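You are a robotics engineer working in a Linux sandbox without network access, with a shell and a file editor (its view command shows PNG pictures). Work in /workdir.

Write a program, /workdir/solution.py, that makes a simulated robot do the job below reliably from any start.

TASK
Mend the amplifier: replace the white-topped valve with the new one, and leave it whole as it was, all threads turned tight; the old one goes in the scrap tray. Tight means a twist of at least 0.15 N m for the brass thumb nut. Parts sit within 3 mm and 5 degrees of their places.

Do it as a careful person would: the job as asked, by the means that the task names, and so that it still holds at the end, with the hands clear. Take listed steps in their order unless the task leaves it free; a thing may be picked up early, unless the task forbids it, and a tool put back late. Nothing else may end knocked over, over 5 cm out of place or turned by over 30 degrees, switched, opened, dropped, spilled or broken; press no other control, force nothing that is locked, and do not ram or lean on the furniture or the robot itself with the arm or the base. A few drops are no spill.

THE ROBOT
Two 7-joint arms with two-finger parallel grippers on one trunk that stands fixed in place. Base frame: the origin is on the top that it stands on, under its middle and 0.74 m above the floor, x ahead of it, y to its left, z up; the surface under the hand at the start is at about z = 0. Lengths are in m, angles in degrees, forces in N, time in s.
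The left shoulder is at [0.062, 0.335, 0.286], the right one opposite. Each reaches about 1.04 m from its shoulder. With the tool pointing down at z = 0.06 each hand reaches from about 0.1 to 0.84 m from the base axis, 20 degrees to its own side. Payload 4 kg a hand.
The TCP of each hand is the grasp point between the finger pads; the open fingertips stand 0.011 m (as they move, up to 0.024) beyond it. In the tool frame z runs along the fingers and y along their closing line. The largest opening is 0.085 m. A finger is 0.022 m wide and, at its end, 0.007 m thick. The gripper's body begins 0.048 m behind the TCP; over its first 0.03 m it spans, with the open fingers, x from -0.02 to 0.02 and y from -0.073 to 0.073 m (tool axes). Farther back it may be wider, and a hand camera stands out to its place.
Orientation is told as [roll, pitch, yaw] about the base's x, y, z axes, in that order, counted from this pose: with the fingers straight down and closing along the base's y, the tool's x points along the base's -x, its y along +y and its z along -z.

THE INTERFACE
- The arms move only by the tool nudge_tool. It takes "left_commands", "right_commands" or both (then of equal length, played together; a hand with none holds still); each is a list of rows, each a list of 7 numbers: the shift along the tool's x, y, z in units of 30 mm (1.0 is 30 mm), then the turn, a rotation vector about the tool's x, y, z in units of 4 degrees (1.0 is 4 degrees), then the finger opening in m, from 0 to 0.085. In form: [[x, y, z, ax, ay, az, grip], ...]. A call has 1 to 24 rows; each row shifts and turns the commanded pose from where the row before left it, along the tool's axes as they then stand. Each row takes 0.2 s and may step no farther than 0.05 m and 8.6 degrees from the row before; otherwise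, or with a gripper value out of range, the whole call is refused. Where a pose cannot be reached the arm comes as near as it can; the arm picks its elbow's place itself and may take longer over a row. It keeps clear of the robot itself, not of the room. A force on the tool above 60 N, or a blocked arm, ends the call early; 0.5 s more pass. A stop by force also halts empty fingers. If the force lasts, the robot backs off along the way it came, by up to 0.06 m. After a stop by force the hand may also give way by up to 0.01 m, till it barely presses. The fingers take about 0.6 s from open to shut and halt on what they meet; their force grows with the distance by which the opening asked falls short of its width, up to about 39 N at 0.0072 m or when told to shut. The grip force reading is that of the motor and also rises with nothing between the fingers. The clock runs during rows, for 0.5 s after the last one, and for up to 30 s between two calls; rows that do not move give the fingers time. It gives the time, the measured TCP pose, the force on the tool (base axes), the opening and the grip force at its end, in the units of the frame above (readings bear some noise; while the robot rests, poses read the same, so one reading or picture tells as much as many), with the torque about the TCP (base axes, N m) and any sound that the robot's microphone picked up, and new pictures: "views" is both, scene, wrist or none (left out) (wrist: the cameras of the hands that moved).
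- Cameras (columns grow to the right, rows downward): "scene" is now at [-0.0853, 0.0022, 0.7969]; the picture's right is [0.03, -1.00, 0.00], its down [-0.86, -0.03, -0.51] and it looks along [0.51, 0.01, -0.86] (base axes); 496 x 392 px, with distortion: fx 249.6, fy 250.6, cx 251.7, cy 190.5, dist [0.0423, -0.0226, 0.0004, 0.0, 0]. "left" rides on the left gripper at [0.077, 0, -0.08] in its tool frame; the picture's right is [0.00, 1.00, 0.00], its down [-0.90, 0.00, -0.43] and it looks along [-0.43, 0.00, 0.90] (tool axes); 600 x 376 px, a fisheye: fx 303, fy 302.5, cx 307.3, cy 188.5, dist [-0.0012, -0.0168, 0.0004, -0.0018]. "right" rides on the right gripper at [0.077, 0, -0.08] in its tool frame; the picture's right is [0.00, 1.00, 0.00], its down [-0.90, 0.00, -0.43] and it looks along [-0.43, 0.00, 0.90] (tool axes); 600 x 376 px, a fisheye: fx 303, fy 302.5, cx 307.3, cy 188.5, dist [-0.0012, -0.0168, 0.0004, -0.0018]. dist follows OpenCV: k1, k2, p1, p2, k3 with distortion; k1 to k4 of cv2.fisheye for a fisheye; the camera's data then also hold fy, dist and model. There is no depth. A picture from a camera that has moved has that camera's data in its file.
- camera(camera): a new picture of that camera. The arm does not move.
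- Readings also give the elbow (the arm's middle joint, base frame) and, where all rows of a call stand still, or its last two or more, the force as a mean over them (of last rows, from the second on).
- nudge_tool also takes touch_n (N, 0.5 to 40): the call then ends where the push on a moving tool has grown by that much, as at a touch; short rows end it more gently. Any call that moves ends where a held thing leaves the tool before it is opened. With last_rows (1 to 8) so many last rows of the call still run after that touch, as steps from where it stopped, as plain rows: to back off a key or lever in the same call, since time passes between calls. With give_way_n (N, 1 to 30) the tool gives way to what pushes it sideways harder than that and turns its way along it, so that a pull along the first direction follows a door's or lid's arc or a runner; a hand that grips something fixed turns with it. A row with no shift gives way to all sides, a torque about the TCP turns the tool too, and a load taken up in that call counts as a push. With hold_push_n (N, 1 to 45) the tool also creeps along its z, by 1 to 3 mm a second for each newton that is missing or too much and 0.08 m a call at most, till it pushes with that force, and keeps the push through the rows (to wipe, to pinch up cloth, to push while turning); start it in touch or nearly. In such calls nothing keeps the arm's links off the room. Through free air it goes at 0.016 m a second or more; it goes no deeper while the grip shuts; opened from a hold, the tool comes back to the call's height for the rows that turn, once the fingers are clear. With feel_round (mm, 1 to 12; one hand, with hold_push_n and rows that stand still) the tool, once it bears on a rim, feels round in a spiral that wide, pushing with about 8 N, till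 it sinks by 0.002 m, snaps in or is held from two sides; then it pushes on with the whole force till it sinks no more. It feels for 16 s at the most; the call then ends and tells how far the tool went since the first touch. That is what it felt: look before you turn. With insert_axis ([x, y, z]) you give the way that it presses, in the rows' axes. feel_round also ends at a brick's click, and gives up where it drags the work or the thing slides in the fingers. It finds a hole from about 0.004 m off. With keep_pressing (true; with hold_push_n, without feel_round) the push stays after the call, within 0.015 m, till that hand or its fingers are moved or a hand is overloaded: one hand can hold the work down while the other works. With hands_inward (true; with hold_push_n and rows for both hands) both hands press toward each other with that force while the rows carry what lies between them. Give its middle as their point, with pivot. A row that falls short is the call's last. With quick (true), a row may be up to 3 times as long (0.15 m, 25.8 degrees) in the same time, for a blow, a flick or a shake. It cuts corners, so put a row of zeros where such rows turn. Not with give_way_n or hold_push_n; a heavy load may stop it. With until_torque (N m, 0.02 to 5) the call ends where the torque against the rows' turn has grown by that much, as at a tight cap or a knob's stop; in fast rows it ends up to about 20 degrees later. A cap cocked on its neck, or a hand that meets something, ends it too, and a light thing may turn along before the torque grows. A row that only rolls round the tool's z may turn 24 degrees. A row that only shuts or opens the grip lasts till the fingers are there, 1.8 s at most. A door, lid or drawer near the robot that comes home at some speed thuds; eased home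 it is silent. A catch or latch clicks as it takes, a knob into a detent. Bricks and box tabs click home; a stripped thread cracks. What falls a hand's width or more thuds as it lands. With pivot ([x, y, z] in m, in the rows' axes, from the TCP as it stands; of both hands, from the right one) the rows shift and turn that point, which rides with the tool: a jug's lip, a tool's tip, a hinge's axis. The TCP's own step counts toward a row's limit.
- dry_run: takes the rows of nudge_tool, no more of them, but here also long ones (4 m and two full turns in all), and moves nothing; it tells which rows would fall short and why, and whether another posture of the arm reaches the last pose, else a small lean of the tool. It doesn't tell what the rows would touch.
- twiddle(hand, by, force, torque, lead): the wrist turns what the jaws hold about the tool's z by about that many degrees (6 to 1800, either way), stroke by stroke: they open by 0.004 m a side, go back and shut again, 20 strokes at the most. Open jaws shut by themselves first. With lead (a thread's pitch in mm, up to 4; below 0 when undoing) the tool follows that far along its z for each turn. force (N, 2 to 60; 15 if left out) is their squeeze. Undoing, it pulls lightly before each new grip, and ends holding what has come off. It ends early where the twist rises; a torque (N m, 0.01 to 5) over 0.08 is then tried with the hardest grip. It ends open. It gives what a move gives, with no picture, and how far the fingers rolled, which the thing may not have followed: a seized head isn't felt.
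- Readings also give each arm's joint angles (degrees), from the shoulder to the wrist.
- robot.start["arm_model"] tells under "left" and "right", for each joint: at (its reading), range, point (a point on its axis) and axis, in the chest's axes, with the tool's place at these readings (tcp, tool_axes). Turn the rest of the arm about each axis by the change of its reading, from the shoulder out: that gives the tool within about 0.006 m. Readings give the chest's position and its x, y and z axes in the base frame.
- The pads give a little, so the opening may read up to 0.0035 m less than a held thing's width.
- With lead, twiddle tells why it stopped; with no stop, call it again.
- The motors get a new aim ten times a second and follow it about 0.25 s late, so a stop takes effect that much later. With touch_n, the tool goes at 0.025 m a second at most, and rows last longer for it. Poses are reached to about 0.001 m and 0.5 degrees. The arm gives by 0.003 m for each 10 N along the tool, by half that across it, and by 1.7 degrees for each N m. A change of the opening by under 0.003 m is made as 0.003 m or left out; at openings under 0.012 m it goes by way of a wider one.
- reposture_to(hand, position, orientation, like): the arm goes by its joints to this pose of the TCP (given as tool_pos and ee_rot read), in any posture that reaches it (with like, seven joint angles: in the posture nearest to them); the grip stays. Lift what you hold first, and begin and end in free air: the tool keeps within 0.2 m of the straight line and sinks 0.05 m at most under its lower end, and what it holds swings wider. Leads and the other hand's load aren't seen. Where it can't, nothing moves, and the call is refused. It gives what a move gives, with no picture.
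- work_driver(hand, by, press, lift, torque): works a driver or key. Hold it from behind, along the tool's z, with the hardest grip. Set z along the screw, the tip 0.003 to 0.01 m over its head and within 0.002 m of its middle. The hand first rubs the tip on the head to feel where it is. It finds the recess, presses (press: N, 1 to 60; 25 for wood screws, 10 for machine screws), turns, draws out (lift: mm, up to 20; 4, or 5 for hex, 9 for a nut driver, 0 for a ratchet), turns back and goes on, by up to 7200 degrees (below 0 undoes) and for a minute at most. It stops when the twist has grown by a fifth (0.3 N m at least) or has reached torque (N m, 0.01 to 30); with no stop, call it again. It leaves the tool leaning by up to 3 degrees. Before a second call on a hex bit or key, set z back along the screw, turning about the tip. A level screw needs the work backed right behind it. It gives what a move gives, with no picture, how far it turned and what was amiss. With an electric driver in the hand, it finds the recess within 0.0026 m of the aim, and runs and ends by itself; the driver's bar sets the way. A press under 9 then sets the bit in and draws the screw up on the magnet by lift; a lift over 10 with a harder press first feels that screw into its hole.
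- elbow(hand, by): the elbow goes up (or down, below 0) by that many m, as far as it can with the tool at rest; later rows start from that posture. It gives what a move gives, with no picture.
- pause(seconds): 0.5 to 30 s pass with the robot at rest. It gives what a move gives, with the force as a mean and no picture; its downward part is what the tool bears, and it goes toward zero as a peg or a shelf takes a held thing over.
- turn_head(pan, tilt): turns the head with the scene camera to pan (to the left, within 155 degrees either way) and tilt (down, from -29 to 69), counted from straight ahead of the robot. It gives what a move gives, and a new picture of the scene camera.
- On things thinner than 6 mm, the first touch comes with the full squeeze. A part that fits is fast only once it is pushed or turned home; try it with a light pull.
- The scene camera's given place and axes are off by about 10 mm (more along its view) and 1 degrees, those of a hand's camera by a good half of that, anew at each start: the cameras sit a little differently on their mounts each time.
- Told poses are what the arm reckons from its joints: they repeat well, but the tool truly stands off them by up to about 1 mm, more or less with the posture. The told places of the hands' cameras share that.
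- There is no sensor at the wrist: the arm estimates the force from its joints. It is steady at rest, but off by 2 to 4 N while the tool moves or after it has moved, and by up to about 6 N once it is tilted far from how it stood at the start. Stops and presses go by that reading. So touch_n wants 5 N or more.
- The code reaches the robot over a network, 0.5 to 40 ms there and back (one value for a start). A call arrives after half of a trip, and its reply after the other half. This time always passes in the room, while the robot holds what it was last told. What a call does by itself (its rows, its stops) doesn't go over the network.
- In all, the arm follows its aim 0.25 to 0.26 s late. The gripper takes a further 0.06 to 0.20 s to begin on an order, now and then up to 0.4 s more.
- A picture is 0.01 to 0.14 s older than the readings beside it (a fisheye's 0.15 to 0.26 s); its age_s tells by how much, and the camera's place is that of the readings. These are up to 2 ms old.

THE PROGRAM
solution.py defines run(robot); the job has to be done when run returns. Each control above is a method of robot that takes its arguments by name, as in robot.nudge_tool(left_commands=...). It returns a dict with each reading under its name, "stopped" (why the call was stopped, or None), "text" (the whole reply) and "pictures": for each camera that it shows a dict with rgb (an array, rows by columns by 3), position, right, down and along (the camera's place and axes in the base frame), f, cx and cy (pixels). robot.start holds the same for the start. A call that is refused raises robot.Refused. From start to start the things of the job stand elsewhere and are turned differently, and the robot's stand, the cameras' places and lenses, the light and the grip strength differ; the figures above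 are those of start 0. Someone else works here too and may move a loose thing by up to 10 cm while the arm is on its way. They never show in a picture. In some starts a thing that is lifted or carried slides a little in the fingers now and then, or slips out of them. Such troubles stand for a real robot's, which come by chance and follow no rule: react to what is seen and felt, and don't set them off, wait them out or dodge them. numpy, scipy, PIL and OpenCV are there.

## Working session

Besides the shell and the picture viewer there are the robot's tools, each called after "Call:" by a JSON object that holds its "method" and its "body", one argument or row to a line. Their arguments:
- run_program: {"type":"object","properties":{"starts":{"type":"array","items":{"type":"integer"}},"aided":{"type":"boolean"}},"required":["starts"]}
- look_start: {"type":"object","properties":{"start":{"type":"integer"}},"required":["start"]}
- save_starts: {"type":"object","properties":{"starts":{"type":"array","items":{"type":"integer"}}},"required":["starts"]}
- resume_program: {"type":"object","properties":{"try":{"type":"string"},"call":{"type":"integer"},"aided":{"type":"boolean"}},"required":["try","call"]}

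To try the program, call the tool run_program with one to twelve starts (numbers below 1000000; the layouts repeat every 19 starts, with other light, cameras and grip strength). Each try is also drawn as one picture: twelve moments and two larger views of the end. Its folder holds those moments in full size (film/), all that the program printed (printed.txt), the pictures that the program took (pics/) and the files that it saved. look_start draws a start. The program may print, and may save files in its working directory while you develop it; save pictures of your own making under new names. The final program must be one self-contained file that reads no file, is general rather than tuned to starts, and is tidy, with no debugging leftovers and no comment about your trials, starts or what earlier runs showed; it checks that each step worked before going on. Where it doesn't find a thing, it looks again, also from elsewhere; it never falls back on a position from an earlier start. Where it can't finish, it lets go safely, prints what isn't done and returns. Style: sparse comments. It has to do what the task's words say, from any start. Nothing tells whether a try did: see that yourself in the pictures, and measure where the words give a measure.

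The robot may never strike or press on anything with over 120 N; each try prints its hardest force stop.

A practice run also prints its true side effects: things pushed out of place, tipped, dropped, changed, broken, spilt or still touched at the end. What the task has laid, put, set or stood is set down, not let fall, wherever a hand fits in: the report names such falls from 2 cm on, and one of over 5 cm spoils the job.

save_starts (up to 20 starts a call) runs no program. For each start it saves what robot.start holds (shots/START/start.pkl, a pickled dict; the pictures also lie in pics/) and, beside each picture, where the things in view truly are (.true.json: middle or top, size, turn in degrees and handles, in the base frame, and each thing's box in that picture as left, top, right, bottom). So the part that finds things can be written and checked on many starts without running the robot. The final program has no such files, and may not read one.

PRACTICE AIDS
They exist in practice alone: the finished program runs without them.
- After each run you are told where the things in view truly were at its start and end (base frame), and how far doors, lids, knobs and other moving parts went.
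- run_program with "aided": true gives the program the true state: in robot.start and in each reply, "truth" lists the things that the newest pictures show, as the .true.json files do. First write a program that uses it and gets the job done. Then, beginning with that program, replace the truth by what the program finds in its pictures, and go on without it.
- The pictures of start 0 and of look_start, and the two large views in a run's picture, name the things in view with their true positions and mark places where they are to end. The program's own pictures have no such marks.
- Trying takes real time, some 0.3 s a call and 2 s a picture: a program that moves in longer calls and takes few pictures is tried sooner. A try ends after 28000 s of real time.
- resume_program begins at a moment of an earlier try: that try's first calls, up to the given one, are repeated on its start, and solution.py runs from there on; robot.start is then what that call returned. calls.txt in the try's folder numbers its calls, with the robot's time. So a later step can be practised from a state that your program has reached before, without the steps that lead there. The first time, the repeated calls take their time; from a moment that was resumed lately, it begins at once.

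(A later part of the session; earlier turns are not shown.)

```bash
cd /workdir && wc -l dev/see.py dev/arm.py dev/job.py dev/wrap.py && cat dev/see.py
```

```text
  691 dev/see.py
  300 dev/arm.py
  831 dev/job.py
   77 dev/wrap.py
 1899 total
import copy
import functools
import itertools
from collections import namedtuple

import cv2
import numpy as np
from scipy.spatial.transform import Rotation as Rot

X, Y, UP = np.eye(3)
RANDOM = np.random.default_rng(0)


# ---------------------------------------------------------------- geometry

def unit(v):
    return v / np.linalg.norm(v, axis=-1, keepdims=True)


def rot(axis, deg):
    return Rot.from_rotvec(np.asarray(axis, float) * np.radians(deg)).as_matrix()


def wrap(deg, period=360.0):
    return (deg + period / 2) % period - period / 2


def apart(a, b):
    return np.linalg.norm((a - b)[:2])


def heading(v):
    return np.degrees(np.arctan2(v[1], v[0]))


def axes(z, x):
    """The rotation with the given z axis whose x axis is nearest to x."""
    z = unit(np.asarray(z, float))
    y = unit(np.cross(z, x))
    return np.column_stack([np.cross(y, z), y, z])


def box(xs, ys, zs):
    return np.array([[x, y, z] for x in xs for y in ys for z in zs])


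def lathe(*rings):
    a = np.linspace(0, 2 * np.pi, 36, endpoint=False)
    return np.vstack([np.column_stack([r * np.cos(a), r * np.sin(a), np.full_like(a, h)]) for h, r in rings])


def lattice(corners, step):
    low, high = corners.min(0), corners.max(0)
    return box(*(np.linspace(a, b, int(np.ceil((b - a) / step)) + 1) for a, b in zip(low, high)))


def finger_boxes(gap):
    half = gap / 2
    tip = 0.011 + 0.013 * np.sqrt(min(1.0, max(0.085 - gap, 0.0) / 0.053))
    spans = ((0.011, 0.008, tip, tip - 0.012), (0.011, 0.015, tip - 0.012, tip - 0.04), (0.02, 0.014, tip - 0.04, -0.06),
             (0.014, 0.031, tip - 0.04, tip - 0.06), (0.014, min(0.042, 0.073 - half), tip - 0.06, -0.06))
    return [box((-w, w), (s * half, s * (half + t)), (a, b)) for s in (-1, 1) for w, t, a, b in spans]


PALM = box((-0.02, 0.02), (-0.06, 0.06), (-0.048, -0.078))


# ---------------------------------------------------------------- colours

def ramp(x, zero, one):
    return np.clip((x - zero) / (one - zero), 0, 1)


def light(c):
    return c.mean(-1)


def ratio(c, a, b):
    return np.log((c[..., a] + 8) / (c[..., b] + 8))


def is_board(c):
    return ramp(ratio(c, 2, 0), 0.0, 0.12) * ramp(light(c), 190, 160)


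def is_wood(c):
    return ramp(ratio(c, 1, 2), 0.14, 0.22) * ramp(light(c), 45, 65)


def is_red(c):
    return ramp(ratio(c, 0, 1), 0.22, 0.35) * ramp(ratio(c, 1, 2), 0.3, 0.2)


def is_brass(c):
    glare = ramp(c[..., :2].min(-1), 240, 250)
    return np.maximum(ramp(ratio(c, 1, 2), 0.38, 0.52) * ramp(c[..., 0], 25, 45), glare)


def is_brass_or_white(c):
    return np.maximum(is_brass(c), ramp(light(c), 200, 220))


def is_part(c):
    return (1 - is_board(c)) * (1 - is_wood(c)) * (1 - is_red(c))


def is_ground(c):
    return 1 - is_part(c)


def is_dark(c):
    return is_part(c) * ramp(light(c), 110, 80)


def is_grey(c):
    return is_part(c) * ramp(light(c), 150, 125)


def is_lit(c):
    return ramp(light(c), 60, 80)


def is_anything(c):
    return np.ones(c.shape[:-1])


# ---------------------------------------------------------------- pictures

def sample(image, uv):
    flat = np.ascontiguousarray(uv.reshape(-1, 2), np.float32)
    n = len(flat)
    out = cv2.remap(image, np.resize(flat, (n // 1000 + 1, 1000, 2)), None, cv2.INTER_LINEAR)
    return out.reshape(-1, *image.shape[2:])[:n].reshape(*uv.shape[:-1], *image.shape[2:])


class Camera:
    """What is learnt of a camera: its offset from the told pose, and its colour balance."""

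    def __init__(self, gain=np.ones(3, np.float32), spread=0.006):
        self.mount, self.gain, self.spread = np.zeros(6), gain, spread


class View:
    def __init__(self, picture, camera):
        self.camera, self.raw = camera, picture['rgb'].astype(np.float32)
        self.told_R = np.column_stack([picture[k] for k in ('right', 'down', 'along')])
        self.told_t = np.array(picture['position'])
        self.f = np.array([picture['f'], picture.get('fy', picture['f'])])
        self.c = np.array([picture['cx'], picture['cy']])
        self.dist, self.fisheye = np.array(picture['dist']), picture.get('model') == 'fisheye'
        rows, columns = np.indices(self.raw.shape[:2])
        lens = np.hypot(columns - self.c[0], rows - self.c[1]) < self.f[0] * (1.05 if self.fisheye else 2.0)
        self.open = cv2.erode(lens.astype(np.uint8), np.ones((5, 5)), borderValue=0)

    @property
    def t(self):
        return self.told_t + self.told_R @ self.camera.mount[:3]

    @property
    def R(self):
        return self.told_R @ Rot.from_rotvec(self.camera.mount[3:]).as_matrix()

    def project(self, points):
        q = (points - self.t) @ self.R
        r = np.maximum(np.hypot(q[..., 0], q[..., 1]), 1e-9)
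        angle, k = np.arctan2(r, q[..., 2]), self.dist
        if self.fisheye:
            a = np.minimum(angle, 1.4) ** 2
            bent = angle * (1 + a * (k[0] + a * (k[1] + a * (k[2] + a * k[3]))))
        else:
            slope = np.tan(np.minimum(angle, 1.2))
            a = np.minimum(slope, 1.3) ** 2
            bent = slope * (1 + a * (k[0] + a * (k[1] + a * k[4])))
        return q[..., :2] * (bent / r)[..., None] * self.f + self.c

    def colour(self, uv):
        raw = sample(self.raw, uv)
        return raw * np.maximum(self.camera.gain, ramp(raw[..., 1:2], 200, 248))

    def shows(self, uv):
        return sample(self.open, uv) > 0

    def hide(self, points):
        ahead = points[unit(points - self.t) @ self.R[:, 2] > 0.15]
        if len(ahead):
            hull = cv2.convexHull(np.round(self.project(ahead)).astype(np.int32))
            cv2.fillConvexPoly(self.open, hull, 0)
            cv2.polylines(self.open, [hull], True, 0, 5)

    def seen_from(self, p, R, camera):
        """The same picture told in the frame (p, R), with another camera's unknowns."""
        view = copy.copy(self)
        view.told_t, view.told_R, view.camera = (self.t - p) @ R, R.T @ self.R, camera
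        return view

    def without(self, things):
        view = copy.copy(self)
        view.open = self.open.copy()
        for thing in things:
            for part in thing.bulk:
                view.hide(thing.at(lattice(part, 0.025)))
        return view

    def hide_hand(self, p, R, gap):
        for part in finger_boxes(gap) + [PALM]:
            self.hide(p + lattice(part, 0.015) @ R.T)

    def plan(self, centre, radius, cell):
        """The picture laid out on the level plane round centre, x down the rows and y along them."""
        s = np.arange(-radius, radius + cell / 2, cell)
        grid = centre + np.stack(np.meshgrid(s, s, [0.0], indexing='ij'), -1)[:, :, 0]
        uv = self.project(grid)
        return grid, self.colour(uv), self.shows(uv)


def locate(view, likeness, centre, radius, core, size, cell=0.002, step=10):
    """The best place and yaw for an oblong that is like this over its core and unlike it beyond its size."""
    reach = np.hypot(*size) / 2 + 0.012
    grid, colours, shown = view.plan(centre, radius + reach, cell)
    shown = shown.astype(np.float32)
    like = likeness(colours) * shown
    near = np.linalg.norm(grid - centre, axis=-1) <= radius
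    s = np.arange(-int(reach / cell), int(reach / cell) + 1) * cell
    best = -1.0, centre, 0.0
    for yaw in np.arange(-90, 90, step):
        uv = np.abs(np.stack(np.meshgrid(s, s, indexing='ij'), -1) @ rot(UP, yaw)[:2, :2])
        inner = np.all(uv <= np.array(core) / 2, -1)
        ring = np.all(uv <= np.array(size) / 2 + 0.012, -1) & np.any(uv > np.array(size) / 2, -1)
        inside, outside = (cv2.filter2D(like, -1, k / k.sum()) / np.maximum(cv2.filter2D(shown, -1, k / k.sum()), least)
                           for k, least in ((inner, 0.75), (ring, 0.3)))
        score = near * (inside - outside)
        at = np.unravel_index(np.argmax(score), score.shape)
        if score[at] > best[0]:
            best = score[at], grid[at], yaw
    return best


# ---------------------------------------------------------------- outline fitting

def plain_tone(c):
    return c @ np.array([[1 / 3, 1, 0.5], [1 / 3, 0, -1], [1 / 3, -1, 0.5]], np.float32)


def shadeless_tone(c):
    return np.stack([light(c), 80 * ratio(c, 0, 2)], -1)


def brass_tone(c):
    return np.stack([light(c), 60 * ratio(c, 1, 2)], -1)


class Solid:
    """A convex shape, with the tests for the colours just inside and just outside its outline."""

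    def __init__(self, vertices, inner, outer, spacing, contrast=15, tone=plain_tone):
        self.vertices, self.spacing = vertices, spacing
        self.inner, self.outer, self.contrast, self.tone = inner, outer, contrast, tone

    def outline(self, eye):
        q = self.vertices - eye
        flat = q @ axes(q.mean(0), [0.6, 0.7, 0.01])
        flat = flat[:, :2] / np.maximum(flat[:, 2:], 1e-3)
        ring = self.vertices[cv2.convexHull(1000 * flat.astype(np.float32), returnPoints=False)[:, 0]]
        steps = np.roll(ring, -1, 0) - ring
        ends = np.cumsum(np.linalg.norm(steps, axis=1))
        s = np.arange(self.spacing / 2, ends[-1], self.spacing)
        i = np.searchsorted(ends, s)
        along = unit(steps[i])
        return ring[i] + steps[i] - along * (ends[i] - s)[:, None], along


class Thing:
    """A pose, with solids to see it by, boxes to keep clear of, and the ways in which a fit may move it."""

    def __init__(self, solids, p, R, free=(0, 1, 5), bulk=()):
        self.solids, self.p, self.R, self.free, self.bulk = solids, np.array(p, float), R, list(free), bulk

    def at(self, local):
        return self.p + np.asarray(local) @ self.R.T

    def carried(self, p, R):
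        return Thing(self.solids, p + R @ self.p, R @ self.R, self.free, self.bulk)

    def relative(self, p, R):
        return self.carried(-p @ R, R.T)

    def above(self, z):
        """What of an upright thing is higher than z."""
        cut = [-np.inf, -np.inf, z - self.p[2]]
        return Thing([], self.p, self.R, bulk=[np.maximum(part, cut) for part in self.bulk if part[:, 2].max() > cut[2]])

    def distance(self, points):
        local = (points - self.p) @ self.R
        out = np.array([np.maximum(b.min(0) - local, local - b.max(0)) for b in self.bulk])
        return (np.linalg.norm(np.maximum(out, 0), axis=-1) + np.minimum(out.max(-1), 0)).min(0)

    @property
    def middle(self):
        return self.at(self.bulk[0].mean(0))

    @property
    def yaw(self):
        return heading(self.R[:, 0])


class Post(Thing):
    """An upright part of the robot, from whose axis a hand has to keep that far."""

    def __init__(self, foot, keep_off):
        super().__init__([], np.r_[foot[:2], 0], np.eye(3), bulk=[box((-0.042, 0.042), (-0.042, 0.042), (0, 0.34))])
        self.keep_off = keep_off

    def distance(self, points):
        return np.linalg.norm((points - self.p)[:, :2], axis=1) - self.keep_off


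SCALE = np.array([0.001] * 3 + [0.01] * 3)
CLOSE = 0.06


def edges(view, thing, solid, reach):
    """Outline points of the solid, with the picture's edges within reach of them and the normals there."""
    local, along = solid.outline((view.t - thing.p) @ thing.R)
    uv = view.project(thing.at(local))
    tangent = unit(view.project(thing.at(local + 1e-4 * along)) - uv)
    normal = tangent[:, ::-1] * [1, -1]
    s = np.arange(-reach - 3, reach + 3.1, 0.5)
    strip = uv[:, None] + normal[:, None] * s[:, None]
    c = sum(view.colour(strip + k * tangent[:, None]) for k in (-1, 0, 1)) / 3
    tone = solid.tone(c)
    step = np.linalg.norm(tone[:, 3:-7] + tone[:, 4:-6] - tone[:, 6:-4] - tone[:, 7:-3], axis=-1) / 2
    a, b, d = step[:, :-2], step[:, 1:-1], step[:, 2:]
    fitting = (solid.inner(c[:, 1:-11]) > 0.5) & (solid.outer(c[:, 11:-1]) > 0.5) & view.shows(strip[:, 6:-6])
    strength = b * fitting * (b >= a) * (b >= d)
    best = np.arange(len(uv)), np.argmax(strength, 1)
    shift = s[6 + best[1]] + 0.25 * (d - a)[best] / np.maximum((2 * b - a - d)[best], 1e-3)
    ok = strength[best] > solid.contrast
    return local[ok], (uv + normal * shift[:, None])[ok], normal[ok]


def fit(views, things, reaches=(8, 4, 2.5, 2.5), camera=None):
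    """Moves the things, and the camera if given, onto the edges; returns how many edge points bear out each solid."""
    def misses(step):
        rest = step
        for t, (p, R) in zip(things, poses):
            d = np.zeros(6)
            d[t.free], rest = rest[:len(t.free)] * SCALE[t.free], rest[len(t.free):]
            t.p, t.R = p + d[:3], Rot.from_rotvec(d[3:]).as_matrix() @ R
        if camera:
            camera.mount = mount + rest * SCALE
        gaps = [np.sum((v.project(t.at(local)) - found) * normal, 1) for v, t, _, local, found, normal in marks]
        return np.concatenate(gaps + ([camera.mount / camera.spread] if camera else []))

    count = sum(len(t.free) for t in things) + 6 * bool(camera)
    for reach in reaches:
        marks = [(v, t, s, *edges(v, t, s, reach)) for v in views for t in things for s in t.solids]
        poses, mount = [(t.p, t.R) for t in things], camera and camera.mount
        n = sum(len(mark[3]) for mark in marks)
        miss, step = misses(np.zeros(count)), np.zeros(count)
        slopes = np.column_stack([(misses(0.01 * e) - miss) / 0.01 for e in np.eye(count)])
        weight = np.full(len(miss), 0.2)
        for width in np.geomspace(reach, reach / 5, 8):
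            weight[:n] = 1 / (1 + ((miss + slopes @ step)[:n] / width) ** 2)
            weighed = slopes.T * weight
            step = -np.linalg.solve(weighed @ slopes + 0.05 * np.eye(count), weighed @ miss)
        near = iter(np.abs(misses(step)) < 1)
    support = {s: 0 for t in things for s in t.solids}
    for _, _, solid, local, _, _ in marks:
        support[solid] += sum(int(next(near)) for _ in local)
    return support


def borne_out(views, thing):
    """The share of the thing's outline, as far as it is in view, that lies on edges of the pictures."""
    found = shown = 0
    for view in views:
        outline = np.vstack([solid.outline((view.t - thing.p) @ thing.R)[0] for solid in thing.solids])
        shown += max(view.shows(view.project(thing.at(outline))).sum(), len(outline) / 3)
        found += sum(len(edges(view, thing, solid, 1.5)[0]) for solid in thing.solids)
    return found / shown


def best_borne_out(views, options, near, least):
    """The likeliest of the options, or None; less is asked of one far from where the cameras looked."""
    best = max(options, key=lambda thing: borne_out(views, thing), default=None)
    note('best', best and np.r_[best.middle, best.yaw], np.array(sorted(round(borne_out(views, o), 2) for o in options)[::-1][:27:3]))
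    return best if best and borne_out(views, best) > least * (1 if apart(best.middle, near) < CLOSE else 0.6) else None


def fits_round(views, guesses, spread):
    """Fits begun at each guess and on all sides of it."""
    shifts = box((0, -spread, spread), (0, -spread, spread), (0,))
< truncated lines 399-419 >
...(NUT_HEIGHT, 0.0124)), is_brass_or_white, lambda c: 1 - is_brass(c), 0.002, 8, brass_tone)
CAGE = Solid(box((-1, 1), (-1, 1), (0, 2)) * CAGE_HALF, is_grey, lambda c: 1 - is_grey(c), 0.003, 10)
LID = Solid(CAGE.vertices[1::2], is_grey, is_anything, 0.003, 10)
TRAY = Solid(box((-0.0435, 0.0435), (-0.061, 0.061), (TRAY_RIM,)), is_anything, is_ground, 0.004, 25)
DOME = [(0.0687 + 0.0143 * np.sin(a), 0.0143 * np.cos(a)) for a in np.linspace(0, 1.5, 6)]
BASE = Solid(lathe((0.014, 0.016), (0.034, 0.016)), is_dark, is_ground, 0.0015, 7, shadeless_tone)
PINS = Solid(lathe((0.003, 0.0098), (0.014, 0.0098)), is_part, is_ground, 0.002, 7, shadeless_tone)
GLASS = Solid(lathe((0.034, 0.0143), *DOME), lambda c: 1 - is_board(c), is_ground, 0.002, 7, shadeless_tone)
RAISED_BASE = Solid(BASE.vertices, lambda c: 1 - is_lit(c), is_lit, 0.001, 20)
SPIGOT = Solid(lathe((0, 0.003), (0.002, 0.004), (0.014, 0.004)), lambda c: 1 - is_lit(c), is_lit, 0.001, 20)
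KEY_STRIPE, SOCKET_MARK = np.linspace((0.018, 0.016), (0.031, 0.016), 8), np.linspace((0.014, 0.0172), (0.014, 0.0205), 8)


Face = namedtuple('Face', 'normal across slots plain')
LID_FACE = Face(UP, Y, box((-0.01, 0, 0.01), np.outer((-1, 1), 0.016 + SLOT_PITCH * np.arange(6)).ravel(), (CAGE_HEIGHT,)),
                box((-0.014, -0.008, 0.008, 0.014), np.linspace(-0.008, 0.008, 6), (CAGE_HEIGHT,)))
CAGE_FACES = [LID_FACE, LID_FACE._replace(normal=-UP)] + [
    Face(R[:, 0], R[:, 1], *(box((out,), SLOT_PITCH * np.arange(-n, n + 1), zs) @ R.T for zs in ((0.02, 0.04, 0.06), (0.005, 0.075))))
    for R, out, n in zip(Rot.from_rotvec(np.outer((0, 90, 180, 270), UP), degrees=True).as_matrix(), [*CAGE_HALF[:2]] * 2, (7, 2) * 2)]
CAGE_EDGES = np.vstack([np.roll(box((-1, 1), (-1, 1), (-0.9, -0.3, 0.3, 0.9)), k, 1) for k in range(3)])


def new_board(p, yaw):
    return Thing([BOARD], np.r_[p[:2], 0], rot(UP, yaw), bulk=[BOARD.vertices])


def new_amplifier(p, yaw):
    """Its origin is under the stud and its x axis points away from the knobs."""
    return Thing([CHASSIS, PANEL], np.r_[p[:2], 0], rot(UP, yaw),
                 bulk=[box((-0.053, 0.11), (-0.115, 0.115), (0, CHASSIS_TOP)),
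                       box((-0.003, 0.003), (-0.003, 0.003), (0, STUD_TOP)),
                       box((-0.016, 0.016), (-0.05, 0.05), (0, VALVE_SEAT + 0.034)),
                       box((-0.0143, 0.0143), (-0.048, 0.048), (0, VALVE_SEAT + VALVE_LENGTH)),
                       box((0.047, 0.097), (0.024, 0.096), (0, 0.124)),
                       box((0.047, 0.097), (-0.059, -0.003), (0, 0.11)),
                       box((0.06, 0.082), (-0.101, -0.079), (0, 0.114))])


def new_nut(p, solid=NUT):
    return Thing([solid], p, np.eye(3), (0, 1), [NUT_BODY.vertices])


def nut_on_rim(p, yaw):
    R = axes(rot(UP, yaw) @ X, UP)
    return Thing([NUT_BODY], p + NUT_WIDTH / 2 * UP - NUT_HEIGHT / 2 * R[:, 2], R, bulk=[NUT_BODY.vertices])


def new_cage(p, yaw):
    return Thing([CAGE], p, rot(UP, yaw), bulk=[CAGE.vertices])


def tumbled_cage(middle, R):
    return Thing([CAGE], middle - CAGE_HEIGHT / 2 * R[:, 2], R, range(6), [CAGE.vertices])


def new_tray(p, yaw):
    return Thing([TRAY], np.r_[p[:2], 0], rot(UP, yaw), bulk=[box((-0.0425, 0.0425), (-0.06, 0.06), (0, TRAY_RIM))])


def new_valve(p, R):
    """Its origin is the spigot's tip, its z axis points to the dome and its x axis to the key, once that is known."""
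    return Thing([PINS, BASE, GLASS], p, R, range(6), [box((-0.016, 0.016), (-0.016, 0.016), (0, VALVE_LENGTH))])


def balance(camera, views, board):
    """Sets the camera's gain from the colours on the two sides of the board's edge."""
    marks = [(v, *edges(v, board, BOARD, 2.5)[1:]) for v in views]
    inner, outer = (np.median(np.vstack([sample(v.raw, uv + k * n) for v, uv, n in marks]), 0) for k in (-6, 6))
    camera.gain = (np.array([115, 114, 103]) / np.sqrt(inner * outer)).astype(np.float32)


def floor_under(points, *things):
    """The height of the upright things' tops, or of the bench, at each point's place."""
    tops = [np.zeros(len(points))]
    for thing in things:
        local = (points - thing.p) @ thing.R
        for low, high in ((part.min(0), part.max(0)) for part in thing.bulk):
            tops.append((thing.p[2] + high[2]) * np.all(((local > low - 0.001) & (local < high + 0.001))[:, :2], axis=1))
    return np.max(tops, 0)


def spot_board(view):
    def is_bluish(c):
        return ramp(ratio(c, 2, 0), -0.2, -0.05) * ramp(light(c), 150, 120)

    score, p, yaw = locate(view, is_bluish, np.array([0.35, 0, BOARD_TOP]), 0.45, (0.26, 0.56), (0.26, 0.56), 0.006, 4)
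    return new_board(p, yaw) if score > 0.3 else None


def spot_amplifier(view, near, yaw):
    centre = np.r_[near[:2], CHASSIS_TOP]
    score, p, found = locate(view, is_red, centre, 0.16, (0.15, 0.23), (0.154, 0.234), 0.003, 3)
    yaw += wrap(found - yaw, 180)
    return new_amplifier(p - rot(UP, yaw) @ X * 0.034, yaw) if score > 0.15 else None


def spot_nut(views, near, supports):
    """Fits it flat and on its rim, at each height where something is there to bear it."""
    best = 0.0, None, views
    for floor in {0.0} | {thing.p[2] + part[:, 2].max() for thing in supports for part in thing.bulk}:
        clear = [view.without([thing.above(floor + NUT_HEIGHT) for thing in supports]) for view in views]
        for view in clear:
            score, p, _ = locate(view, is_brass, np.r_[near[:2], floor + NUT_HEIGHT], 0.2, (0.014, 0.014), (0.034, 0.034), step=180)
            p = np.r_[p[:2], floor]
            if score > 0.5 and floor in floor_under(p + box((-0.005, 0.005), (-0.005, 0.005), (0,)), *supports):
                for nut in fits_round(clear, [new_nut(p, NUT_FACE)] + [nut_on_rim(p, yaw) for yaw in (0, 60, 120)], 0.004):
                    best = max(best, (borne_out(clear, nut), nut, clear), key=lambda option: option[0])
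    return best[1] and best_borne_out(best[2], [best[1]], near, 0.5)


def cage_guesses(views, near, others):
    """Boxes that fill the grey patches which the other things do not account for, climbed to from random poses."""
    def merit(places, turns, blur):
        total = 0
        for view, grey in zip(views, greys):
            grey = cv2.GaussianBlur(grey, (0, 0), blur)
            inner, outer = (sample(grey, view.project(places[:, None] + CAGE_EDGES * (CAGE_HALF + d) @ turns.swapaxes(1, 2)))
                            for d in (-0.0005 - 0.001 * blur, 0.002 + 0.001 * blur))
            facing = (CAGE_EDGES * ((view.t - places)[:, None] @ turns) > CAGE_HALF) & (np.abs(CAGE_EDGES) == 1)
            total += inner.mean(1) - np.average(outer, 1, (facing.sum(2) == 1) + 1e-9)
        return total

    greys = []
    for view in views:
        grey = is_grey(view.colour(np.indices(view.open.shape[::-1]).T))
        greys.append((view.open * (grey * view.without(others).open + grey - 1)).astype(np.float32))
    places = np.r_[near[:2], 0] + lattice(box((-0.22, 0.22), (-0.22, 0.22), (0.025, 0.16)), 0.01)
    filled = sum(sample(cv2.GaussianBlur(grey, (0, 0), 16), view.project(places)) for view, grey in zip(views, greys))
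    places = places[RANDOM.choice(np.argsort(-filled)[:400], 6000)]
    turns = Rot.from_quat(RANDOM.normal(size=(6000, 4))).as_matrix()
    for keep, blur in ((200, 6), (100, 4), (40, 2.5), (12, 1.5)):
        best = np.argsort(-merit(places, turns, blur))[:keep]
        places, turns = places[best], turns[best]
        for _ in range(6):
            steps = RANDOM.normal(size=(12, keep, 6)) * np.linspace(0, blur, 12)[:, None, None]
            places = (places + 0.001 * steps[..., :3]).reshape(-1, 3)
            turns = Rot.from_rotvec(0.025 * steps[..., 3:].reshape(-1, 3)).as_matrix() @ np.tile(turns, (12, 1, 1))
            best = merit(places, turns, blur).reshape(12, keep).argmax(0) * keep + np.arange(keep)
            places, turns = places[best], turns[best]
    return [tumbled_cage(*pose) for pose in zip(places, turns)]


def slotting(view, cage, face):
    """How squarely the view has that face, and how much more striped it is where it has slots than where it is plain."""
    def stripes(points):
        uv = view.project(cage.at(points[:, None] + np.outer((-0.5, 0, 0.5), SLOT_PITCH * face.across)))
        return np.mean(np.abs(light(view.colour(uv)) @ [0.5, -1, 0.5]) * view.shows(uv).all(1)) + 2

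    facing = unit(view.t - cage.at(face.slots.mean(0))) @ cage.R @ face.normal
    return max(facing, 0), np.log(stripes(face.slots) / stripes(face.plain))


def spot_cage(views, near, known, others, board):
    """However it lies: its slots tell it from other grey things, and its lid from its open side."""
    def lid_shows(cage):
        seen = [slotting(view, cage, LID_FACE) for view in views]
        return sum(facing * (excess - 0.7) for facing, excess in seen) + 0.15 * cage.R[:, 2] @ known.R[:, 2]

    def slotted(cage):
        return max(np.prod(slotting(view, cage, face)) for view in views for face in CAGE_FACES)

    options = []
    for guess in cage_guesses(views, near, others) + [tumbled_cage(known.middle, known.R)]:
        fit(views, [guess], (5, 3, 2.5))
        options.append(max((tumbled_cage(guess.middle, guess.R @ rot(X, turn)) for turn in (0, 180)), key=lid_shows))
    cage = max(options, key=lambda cage: borne_out(views, cage) + 0.2 * slotted(cage))
    note('cage', cage.middle, cage.R[:, 2], cage.yaw, borne_out(views, cage), slotted(cage), lid_shows(cage))
    upright = new_cage(np.r_[cage.middle[:2], floor_under(cage.middle[None], board)], cage.yaw)
    fit(views, [upright], (5, 3, 2.5))
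    note('upright', upright.p, borne_out(views, upright))
    if cage.R[2, 2] > 0.99 and abs(cage.p[2] - upright.p[2]) < 0.005 and borne_out(views, upright) > borne_out(views, cage) - 0.1:
        cage = upright
    return best_borne_out(views, [cage], near, 0.35) if slotted(cage) > (1.2 if apart(cage.middle, near) < CLOSE else 0.7) else None


def is_seated(views, cage):
    """Whether the rim of the cage's lid shows at this place."""
    lid = Thing([LID], cage.p, cage.R, (0, 1, 2, 5))
    fit(views, [lid], (5, 3, 2.5))
    note('lid', lid.p - cage.p, lid.yaw - cage.yaw, borne_out(views, lid))
    return borne_out(views, lid) > 0.45 and np.linalg.norm(lid.p - cage.p) < 0.006


def spot_tray(view, near):
    score, p, yaw = locate(view, is_part, np.r_[near[:2], 0.027], 0.25, (0.08, 0.115), (0.09, 0.125), 0.003, 5)
    return new_tray(p, yaw) if score > 0.45 else None


def settle(valve, board):
    """Lays the valve down as it would rest on the board, the bench or the step between them."""
    h = np.r_[0.003, np.linspace(0.014, 0.074, 31)]
    radius = np.where(h < 0.01, 0.0098, np.where(h < 0.0341, 0.016, 0.0143))
    lowest = radius + floor_under(valve.at(h[:, None] * UP), board)
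    height, slope = min(((lowest - s * (h - VALVE_MIDDLE)).max(), s) for s in np.linspace(-0.3, 0.3, 61))
    middle = np.r_[valve.at(VALVE_MIDDLE * UP)[:2], height]
    valve.R = axes(unit(valve.R[:, 2] * [1, 1, 0]) + slope * UP, UP)
    valve.p = middle - VALVE_MIDDLE * valve.R[:, 2]


def surface(views, valve, points, normals):
    """The colours at those of the valve's points that face a camera."""
    seen = [(v, v.project(valve.at(points[unit(normals) @ valve.R.T @ unit(v.t - valve.p) > 0.3]))) for v in views]
    return np.vstack([v.colour(uv)[v.shows(uv)] for v, uv in seen] + [np.zeros(3)])


def brownness(views, valve, low, high):
    rings = lathe(*((h, 0.015) for h in np.linspace(low, high, 6)))
    return np.median(ratio(surface(views, valve, rings, rings * [1, 1, 0]), 0, 1))


def top_level(views, valve):
    """How light the valve's dome is."""
    rings = lathe(*DOME[1:])
    return np.median(light(surface(views, valve, rings, rings - DOME[0][0] * UP)))


def fit_lying_valve(views, middle, axis, board):
    """Fits it either way round; the brown base tells which is right."""
    options = []
    for way in (axis, -axis):
        valve = new_valve(middle - VALVE_MIDDLE * way, axes(way, UP))
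        valve.free = [0, 1, 5]
        for reaches in ((12, 8), (5, 3), (2.5,)):
            settle(valve, board)
            support = fit(views, [valve], reaches)
        lead = brownness(views, valve, 0.016, 0.032) - brownness(views, valve, 0.04, 0.07)
        options.append((lead + 0.002 * support[BASE] / len(views), valve))
    return max(options, key=lambda option: option[0])[1]


def spot_valve(views, near, board):
    spots = [locate(view, is_dark, np.r_[near[:2], 0.021], 0.22, (0.064, 0.016), (0.095, 0.04)) for view in views]
    note('valve spots', [round(float(s[0]), 2) for s in spots])
    options = [fit_lying_valve(views, p, rot(UP, yaw) @ X, board) for score, p, yaw in spots if score > 0.6]
    return best_borne_out(views, options, near, 0.25)


def see_through(views, points):
    """The share of the points behind which the chassis, the board or the bench shows."""
    uvs = [(view, view.project(points)) for view in views]
    return np.mean(np.concatenate([is_ground(view.colour(uv))[view.shows(uv)] for view, uv in uvs] + [[1.0]]))


def still_there(view, thing, within=0.006):
    """Whether a look from close by shows the thing where it is thought to be."""
    seen = copy.copy(thing)
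    fit([view], [seen], (20, 12, 6, 3))
    note('close', seen.p - thing.p, seen.yaw - thing.yaw, borne_out([view], seen))
    return apart(seen.p, thing.p) < within and borne_out([view], seen) > 0.15


def holds_valve(view, tray):
    """Whether the dark base of a valve shows inside the tray."""
    points = tray.at(box(np.arange(-0.034, 0.035, 0.002), np.arange(-0.05, 0.051, 0.002), (TRAY_FLOOR + BASE_WIDTH / 2,)))
    uv = view.project(points.reshape(35, 51, 3))
    dark = (1 - is_lit(view.colour(uv))) * view.shows(uv)
    note('dark in tray', cv2.blur(dark, (8, 8), borderType=cv2.BORDER_CONSTANT).max())
    return cv2.blur(dark, (8, 8), borderType=cv2.BORDER_CONSTANT).max() > 0.85


def line_angle(views, valve, profile, contrast):
    """Where round the valve a white line of that profile runs, in degrees from its x axis; None if it is not seen."""
    angles = np.arange(0, 360, 2)
    normals = np.array([rot(UP, a) @ X for a in angles])
    points = valve.at(normals[:, None] * profile[:, 1:] + profile[:, :1] * UP)
    best = contrast, None
    for view in views:
        uv = view.project(points)
        level = np.percentile(light(view.colour(uv)), 30, axis=1)
        level = (np.roll(level, 1) + level + np.roll(level, -1)) / 3
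        facing = np.sum(normals @ valve.R.T * unit(view.t - points[:, 0]), 1)
        ridge = level - np.maximum(np.roll(level, 7), np.roll(level, -7))
        ridge *= (facing > 0.4) * (view.shows(uv).mean(1) > 0.7)
        if ridge.max() > best[0]:
            around = np.arange(-5, 6)
            weight = np.maximum(ridge[(np.argmax(ridge) + around) % len(angles)] - ridge.max() / 2, 0)
            best = ridge.max(), wrap(angles[np.argmax(ridge)] + 2 * (weight @ around) / weight.sum())
    note('ridge', np.array(best))
    return best[1]
```

```bash
cd /workdir && cat dev/arm.py
```

```text
# ---------------------------------------------------------------- arms

DOWN = np.diag([-1.0, 1.0, -1.0])
WIDE = 0.085
HAND_LENGTH, UPPER_ARM, FOREARM = 0.3095, 0.4208, 0.3143
READY, PARKED = [50, -3, 0, 108, 0, 75], [20, -28, 0, 48, 0, 105]

Load = namedtuple('Load', 'name thing width')


class Trouble(Exception):
    pass


def require(condition, complaint):
    if not condition:
        raise Trouble(complaint)


def turn_between(A, B):
    return Rot.from_matrix(A.T @ B).as_rotvec(degrees=True)


def angle_between(A, B):
    return np.linalg.norm(turn_between(A, B))


class Chain:
    def __init__(self, model, origin, chest_axes):
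        chest = np.array(chest_axes).T
        self.at, self.limit = np.array(model['at']), np.array(model['range'])
        self.point = np.array(model['point']) @ chest.T + origin
        self.axis = unit(np.array(model['axis']) @ chest.T)
        self.tcp, self.tool = chest @ model['tcp'] + origin, chest @ np.array(model['tool_axes']).T
        self.shoulder = self.point[1]
        self.roll_sign = np.sign(self.axis[6] @ self.tool[:, 2])

    def forward(self, q):
        R, t, points, directions = np.eye(3), np.zeros(3), [], []
        turns = Rot.from_rotvec(self.axis * np.radians(q - self.at)[:, None]).as_matrix()
        for p, a, T in zip(self.point, self.axis, turns):
            points.append(R @ p + t)
            directions.append(R @ a)
            R, t = R @ T, t + R @ (p - T @ p)
        return R @ self.tcp + t, R @ self.tool, np.array(points), np.array(directions)

    def posture(self, p, R):
        """The elbow-up joint angles nearest to the pose, and their ease: below 0 out of reach, 1 well within it."""
        w = p - HAND_LENGTH * R[:, 2] - self.shoulder
        span = np.linalg.norm(w)
        d = np.clip(span, 0.26, 0.722)
        lean = np.arccos(w[2] / span) - np.arccos((UPPER_ARM**2 + d * d - FOREARM**2) / (2 * UPPER_ARM * d))
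        bend = np.pi - np.arccos((UPPER_ARM**2 + FOREARM**2 - d * d) / (2 * UPPER_ARM * FOREARM))
        q = np.array([heading(w) * np.sign(self.axis[0, 2]), np.degrees(lean), 0, np.degrees(bend), 0, 0, 0])
        _, straight, _, a = self.forward(q)
        B = np.column_stack([a[4], a[5], np.cross(a[4], a[5])])
        q[4:] = Rot.from_matrix(B.T @ R @ straight.T @ B).as_euler('XYX', degrees=True) * [1, 1, np.sign(a[4] @ a[6])]
        return q, min(1, (0.722 - span) / 0.04, (span - 0.26) / 0.04, (150 - abs(q[4])) / 30,
                      (q[5] - 8) / 15, (113 - q[5]) / 15, (168 - abs(q[6])) / 35)


class Link:
    def __init__(self, robot):
        self.robot, self.state = robot, dict(robot.start)
        self.unseated = 0
        self.arms = Arm(self, 'left'), Arm(self, 'right')
        self.posts = [Post(np.zeros(3), 0.04)] + [Post(arm.chain.point[0], 0.06) for arm in self.arms]

    def away(self, p):
        """The place nearest to p where a hand can turn freely beside the robot's posts."""
        for post in self.posts:
            p = p + unit((p - post.p) * [1, 1, 0]) * max(0.11 - post.distance(p[None])[0], 0)
        return p

    def call(self, name, **arguments):
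        try:
            reply = getattr(self.robot, name)(**arguments)
        except self.robot.Refused as refusal:
            raise Trouble(f'{name} was refused: {refusal}') from None
        self.state.update(reply)
        heard = ' '.join(line for line in reply['text'].splitlines() if line.startswith('heard'))
        self.unseated += heard.count('pop') - heard.count('snap')
        for arm in self.arms:
            if arm.load and not arm.holding:
                raise Trouble(f'the {arm.load.name} slipped out of the {arm.side} hand')
        return reply


class Arm:
    def __init__(self, link, side):
        start = link.state
        self.link, self.side, self.camera = link, side, Camera()
        self.chain = Chain(start['arm_model'][side], np.array(start['chest position']), start['chest axes'])
        self.grip, self.load = WIDE, None
        self.sync()

    def read(self, name):
        return np.array(self.link.state[f'{self.side}_{name}'])

    @property
    def p(self):
        return self.read('tool_pos')

    @property
    def R(self):
        return Rot.from_euler('xyz', self.read('ee_rot'), degrees=True).as_matrix() @ DOWN

    @property
    def q(self):
        return self.read('joint angles')

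    @property
    def gap(self):
        return float(self.read('finger_gap'))

    @property
    def parked(self):
        return self.p[2] > 0.6

    @property
    def holding(self):
        return self.load is not None and self.gap > self.load.width - 0.008

    @property
    def carried(self):
        return self.load.thing.carried(self.p, self.R)

    def placing(self, place):
        """The hand's pose with its load at that place."""
        R = place.R @ self.load.thing.R.T
        return place.p - R @ self.load.thing.p, R

    def sync(self):
        self.aim_p, self.aim_R = self.p, self.R

    def ease(self, p, R):
        return self.chain.posture(p, R)[1]

    def rolled(self, p, R, wrist):
        """R rolled about the fingers so that the last joint stands at this angle."""
        return R @ rot(UP, (wrist - self.chain.posture(p, R)[0][6]) * self.chain.roll_sign)

    def leaned(self, p, R):
        """R leaned toward or away from the shoulder by as little as brings p within reach."""
        across = unit(np.cross(p - self.chain.shoulder, UP))
        options = [rot(across, sign * deg) @ R for deg in range(0, 45, 4) for sign in (1, -1)]
        return next((T for T in options if self.ease(p, T) > 0.2), R)

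    def upright(self, p, wrist=0.0):
        return self.rolled(p, self.leaned(p, self.rolled(p, DOWN, 0.0)), wrist)

    def follow(self, poses, **options):
        """Runs the tool through the poses; returns why it stopped, or None."""
        for first in range(0, len(poses), 24):
            rows = []
            for p, R in poses[first:first + 24]:
                step = np.r_[self.aim_R.T @ (p - self.aim_p) / 0.03, turn_between(self.aim_R, R) / 4, self.grip]
                rows.append(step.tolist())
                self.aim_p, self.aim_R = p, R
            stopped = self.link.call('nudge_tool', **{f'{self.side}_commands': rows}, **options)['stopped']
            if stopped or 'hold_push_n' in options:
                self.sync()
            if stopped:
                return stopped
        return None

    def line(self, p, R=None, step=0.04, **options):
        turn = turn_between(self.aim_R, self.aim_R if R is None else R)
        n = int(max(np.linalg.norm(p - self.aim_p) / step, np.linalg.norm(turn) / 8.4)) + 1
        shares = np.arange(1, n + 1) / n
        return self.follow([(self.aim_p + s * (p - self.aim_p), self.aim_R @ rot(turn, s)) for s in shares], **options)

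    def arrive(self, p, R, within):
        for _ in range(3):
            if np.linalg.norm(self.p - p) < within and angle_between(self.R, R) < 600 * within:
                return
            self.sync()
            if self.line(p, R):
                break
        if np.linalg.norm(self.p - p) > within + 0.002 or angle_between(self.R, R) > 600 * within + 1:
            self.sync()
            raise Trouble(f'the {self.side} hand did not get where it was sent')

    def move(self, p, R=None, step=0.04, within=0.003):
        R = self.aim_R if R is None else R
        stopped = self.line(p, R, step)
        require(not stopped, stopped)
        self.arrive(p, R, within)

    def path(self, p, R):
        """Poses along the straight line to p, turning the way that the wrist joints allow."""
        start, goal = self.chain.posture(self.aim_p, self.aim_R)[0], self.chain.posture(p, R)[0]
        start[4:] = self.q[4:] + wrap(start[4:] - self.q[4:])
        turns = [self.chain.forward(q)[1] for q in np.linspace(start, goal, 21)]
        fastest = 20 * max(angle_between(A, B) for A, B in zip(turns, turns[1:]))
        n = int(max(np.linalg.norm(p - self.aim_p) / 0.04, fastest / 7.8)) + 1
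        places, postures = np.linspace(self.aim_p, p, n + 1)[1:], np.linspace(start, goal, n + 1)[1:]
        return [(at, self.chain.forward(q)[1]) for at, q in zip(places, postures)]

    def travel(self, p, R, within=0.003):
        stopped = self.follow(self.path(p, R))
        require(not stopped, stopped)
        self.arrive(p, R, within)

    def swing(self, joints, wrist):
        """Goes by the joints into the posture."""
        q = np.r_[joints, np.clip(wrist, -150, 150)]
        p, R = self.chain.forward(q)[:2]
        angles = Rot.from_matrix(R @ DOWN).as_euler('xyz', degrees=True)
        stopped = self.link.call('reposture_to', hand=self.side, position=p.tolist(), orientation=angles.tolist(),
                                 like=q.tolist())['stopped']
        self.sync()
        require(not stopped, stopped)

    def rise(self, z):
        """Goes up to no less than z, and out from beside a post."""
        above = np.r_[self.aim_p[:2], max(z, self.aim_p[2])]
        for p in (above, self.link.away(above)):
            if np.linalg.norm(p - self.aim_p) > 0.004:
                self.move(p, self.leaned(p, self.aim_R), step=0.025, within=0.015)

    def cross(self, p, R, z=0.21, within=0.003):
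        """Goes up, over at no less than z, and down to the pose."""
        above = np.r_[p[:2], max(z, p[2])]
        clear = self.link.away(above)
        goal = self.chain.posture(clear + 0.04 * UP, self.leaned(clear + 0.04 * UP, R))[0]
        if self.parked:
            self.swing(READY, self.q[6] + np.clip(goal[6] - self.q[6], -60, 60))
        self.rise(z)
        twisted = abs(self.q[2]) > 60 and all(arm is self or arm.parked for arm in self.link.arms)
        if twisted or min(self.ease(*pose) for pose in self.path(clear, self.leaned(clear, R))) < 0:
            self.rise(z + 0.04)
            try:
                self.swing(goal[:6], goal[6])
            except Trouble:
                self.rise(0.3)
                self.swing(READY, self.q[6])
        for stage, onward in ((clear, above), (above, p)):
            if np.linalg.norm(stage - onward) > 0.001:
                self.travel(stage, self.leaned(stage, R), within=0.02)
        self.travel(p, R, within)

    def park(self):
        if not self.parked:
            self.rise(0.26)
            self.swing(READY, self.q[6])
            self.swing(PARKED, self.q[6])

    def wait(self, rows=1, **options):
        return self.follow([(self.aim_p, self.aim_R)] * rows, **options)

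    def spin(self, deg, advance=0.0, **options):
        n = int(abs(deg) / 11.7) + 1
        p, R = self.aim_p, self.aim_R
        return self.follow([(p + s * advance * R[:, 2], R @ rot(UP, s * deg)) for s in np.arange(1, n + 1) / n], **options)

    def feel(self, p, step=0.002, force=7):
        """Goes toward p till something is touched, and tells whether it was."""
        for attempt in range(5):
            before = self.p
            if not self.line(p, step=step, touch_n=force):
                return False
            if attempt and np.linalg.norm(self.p - before) < 0.0015:
                break
        return True

    def open(self, gap):
        self.load = None
        if self.grip != gap:
            self.grip = gap
            self.wait()

    def shut(self, width):
        self.grip = 0.0
        self.wait()
        require(abs(self.gap - width) < 0.002, f'the {self.side} hand shut to {self.gap:.4f} m instead of {width} m')

    def take(self, name, thing, width):
        """Shuts on the thing, which the jaws centre and square up between them."""
        self.shut(width)
        held = thing.relative(self.p, self.R)
        middle = held.middle * [1, 0, 1]
        if abs(held.R[1, 2]) < 0.7:
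            held.R = axes(held.R[:, 2] * [1, 0, 1], held.R[:, 0])
        held.p += middle - held.middle
        self.load = Load(name, held, width)

    def back_off(self, by, step=0.015):
        self.move(self.aim_p - by * self.aim_R[:, 2], step=step, within=0.01)

    def picture(self):
        self.link.call('pause', seconds=0.5)
        return View(self.link.call('camera', camera=self.side)['pictures'][self.side], self.camera)

    def look(self):
        view = self.picture()
        view.hide_hand(self.p, self.R, self.gap)
        return view.without([self.carried]) if self.load else view
```

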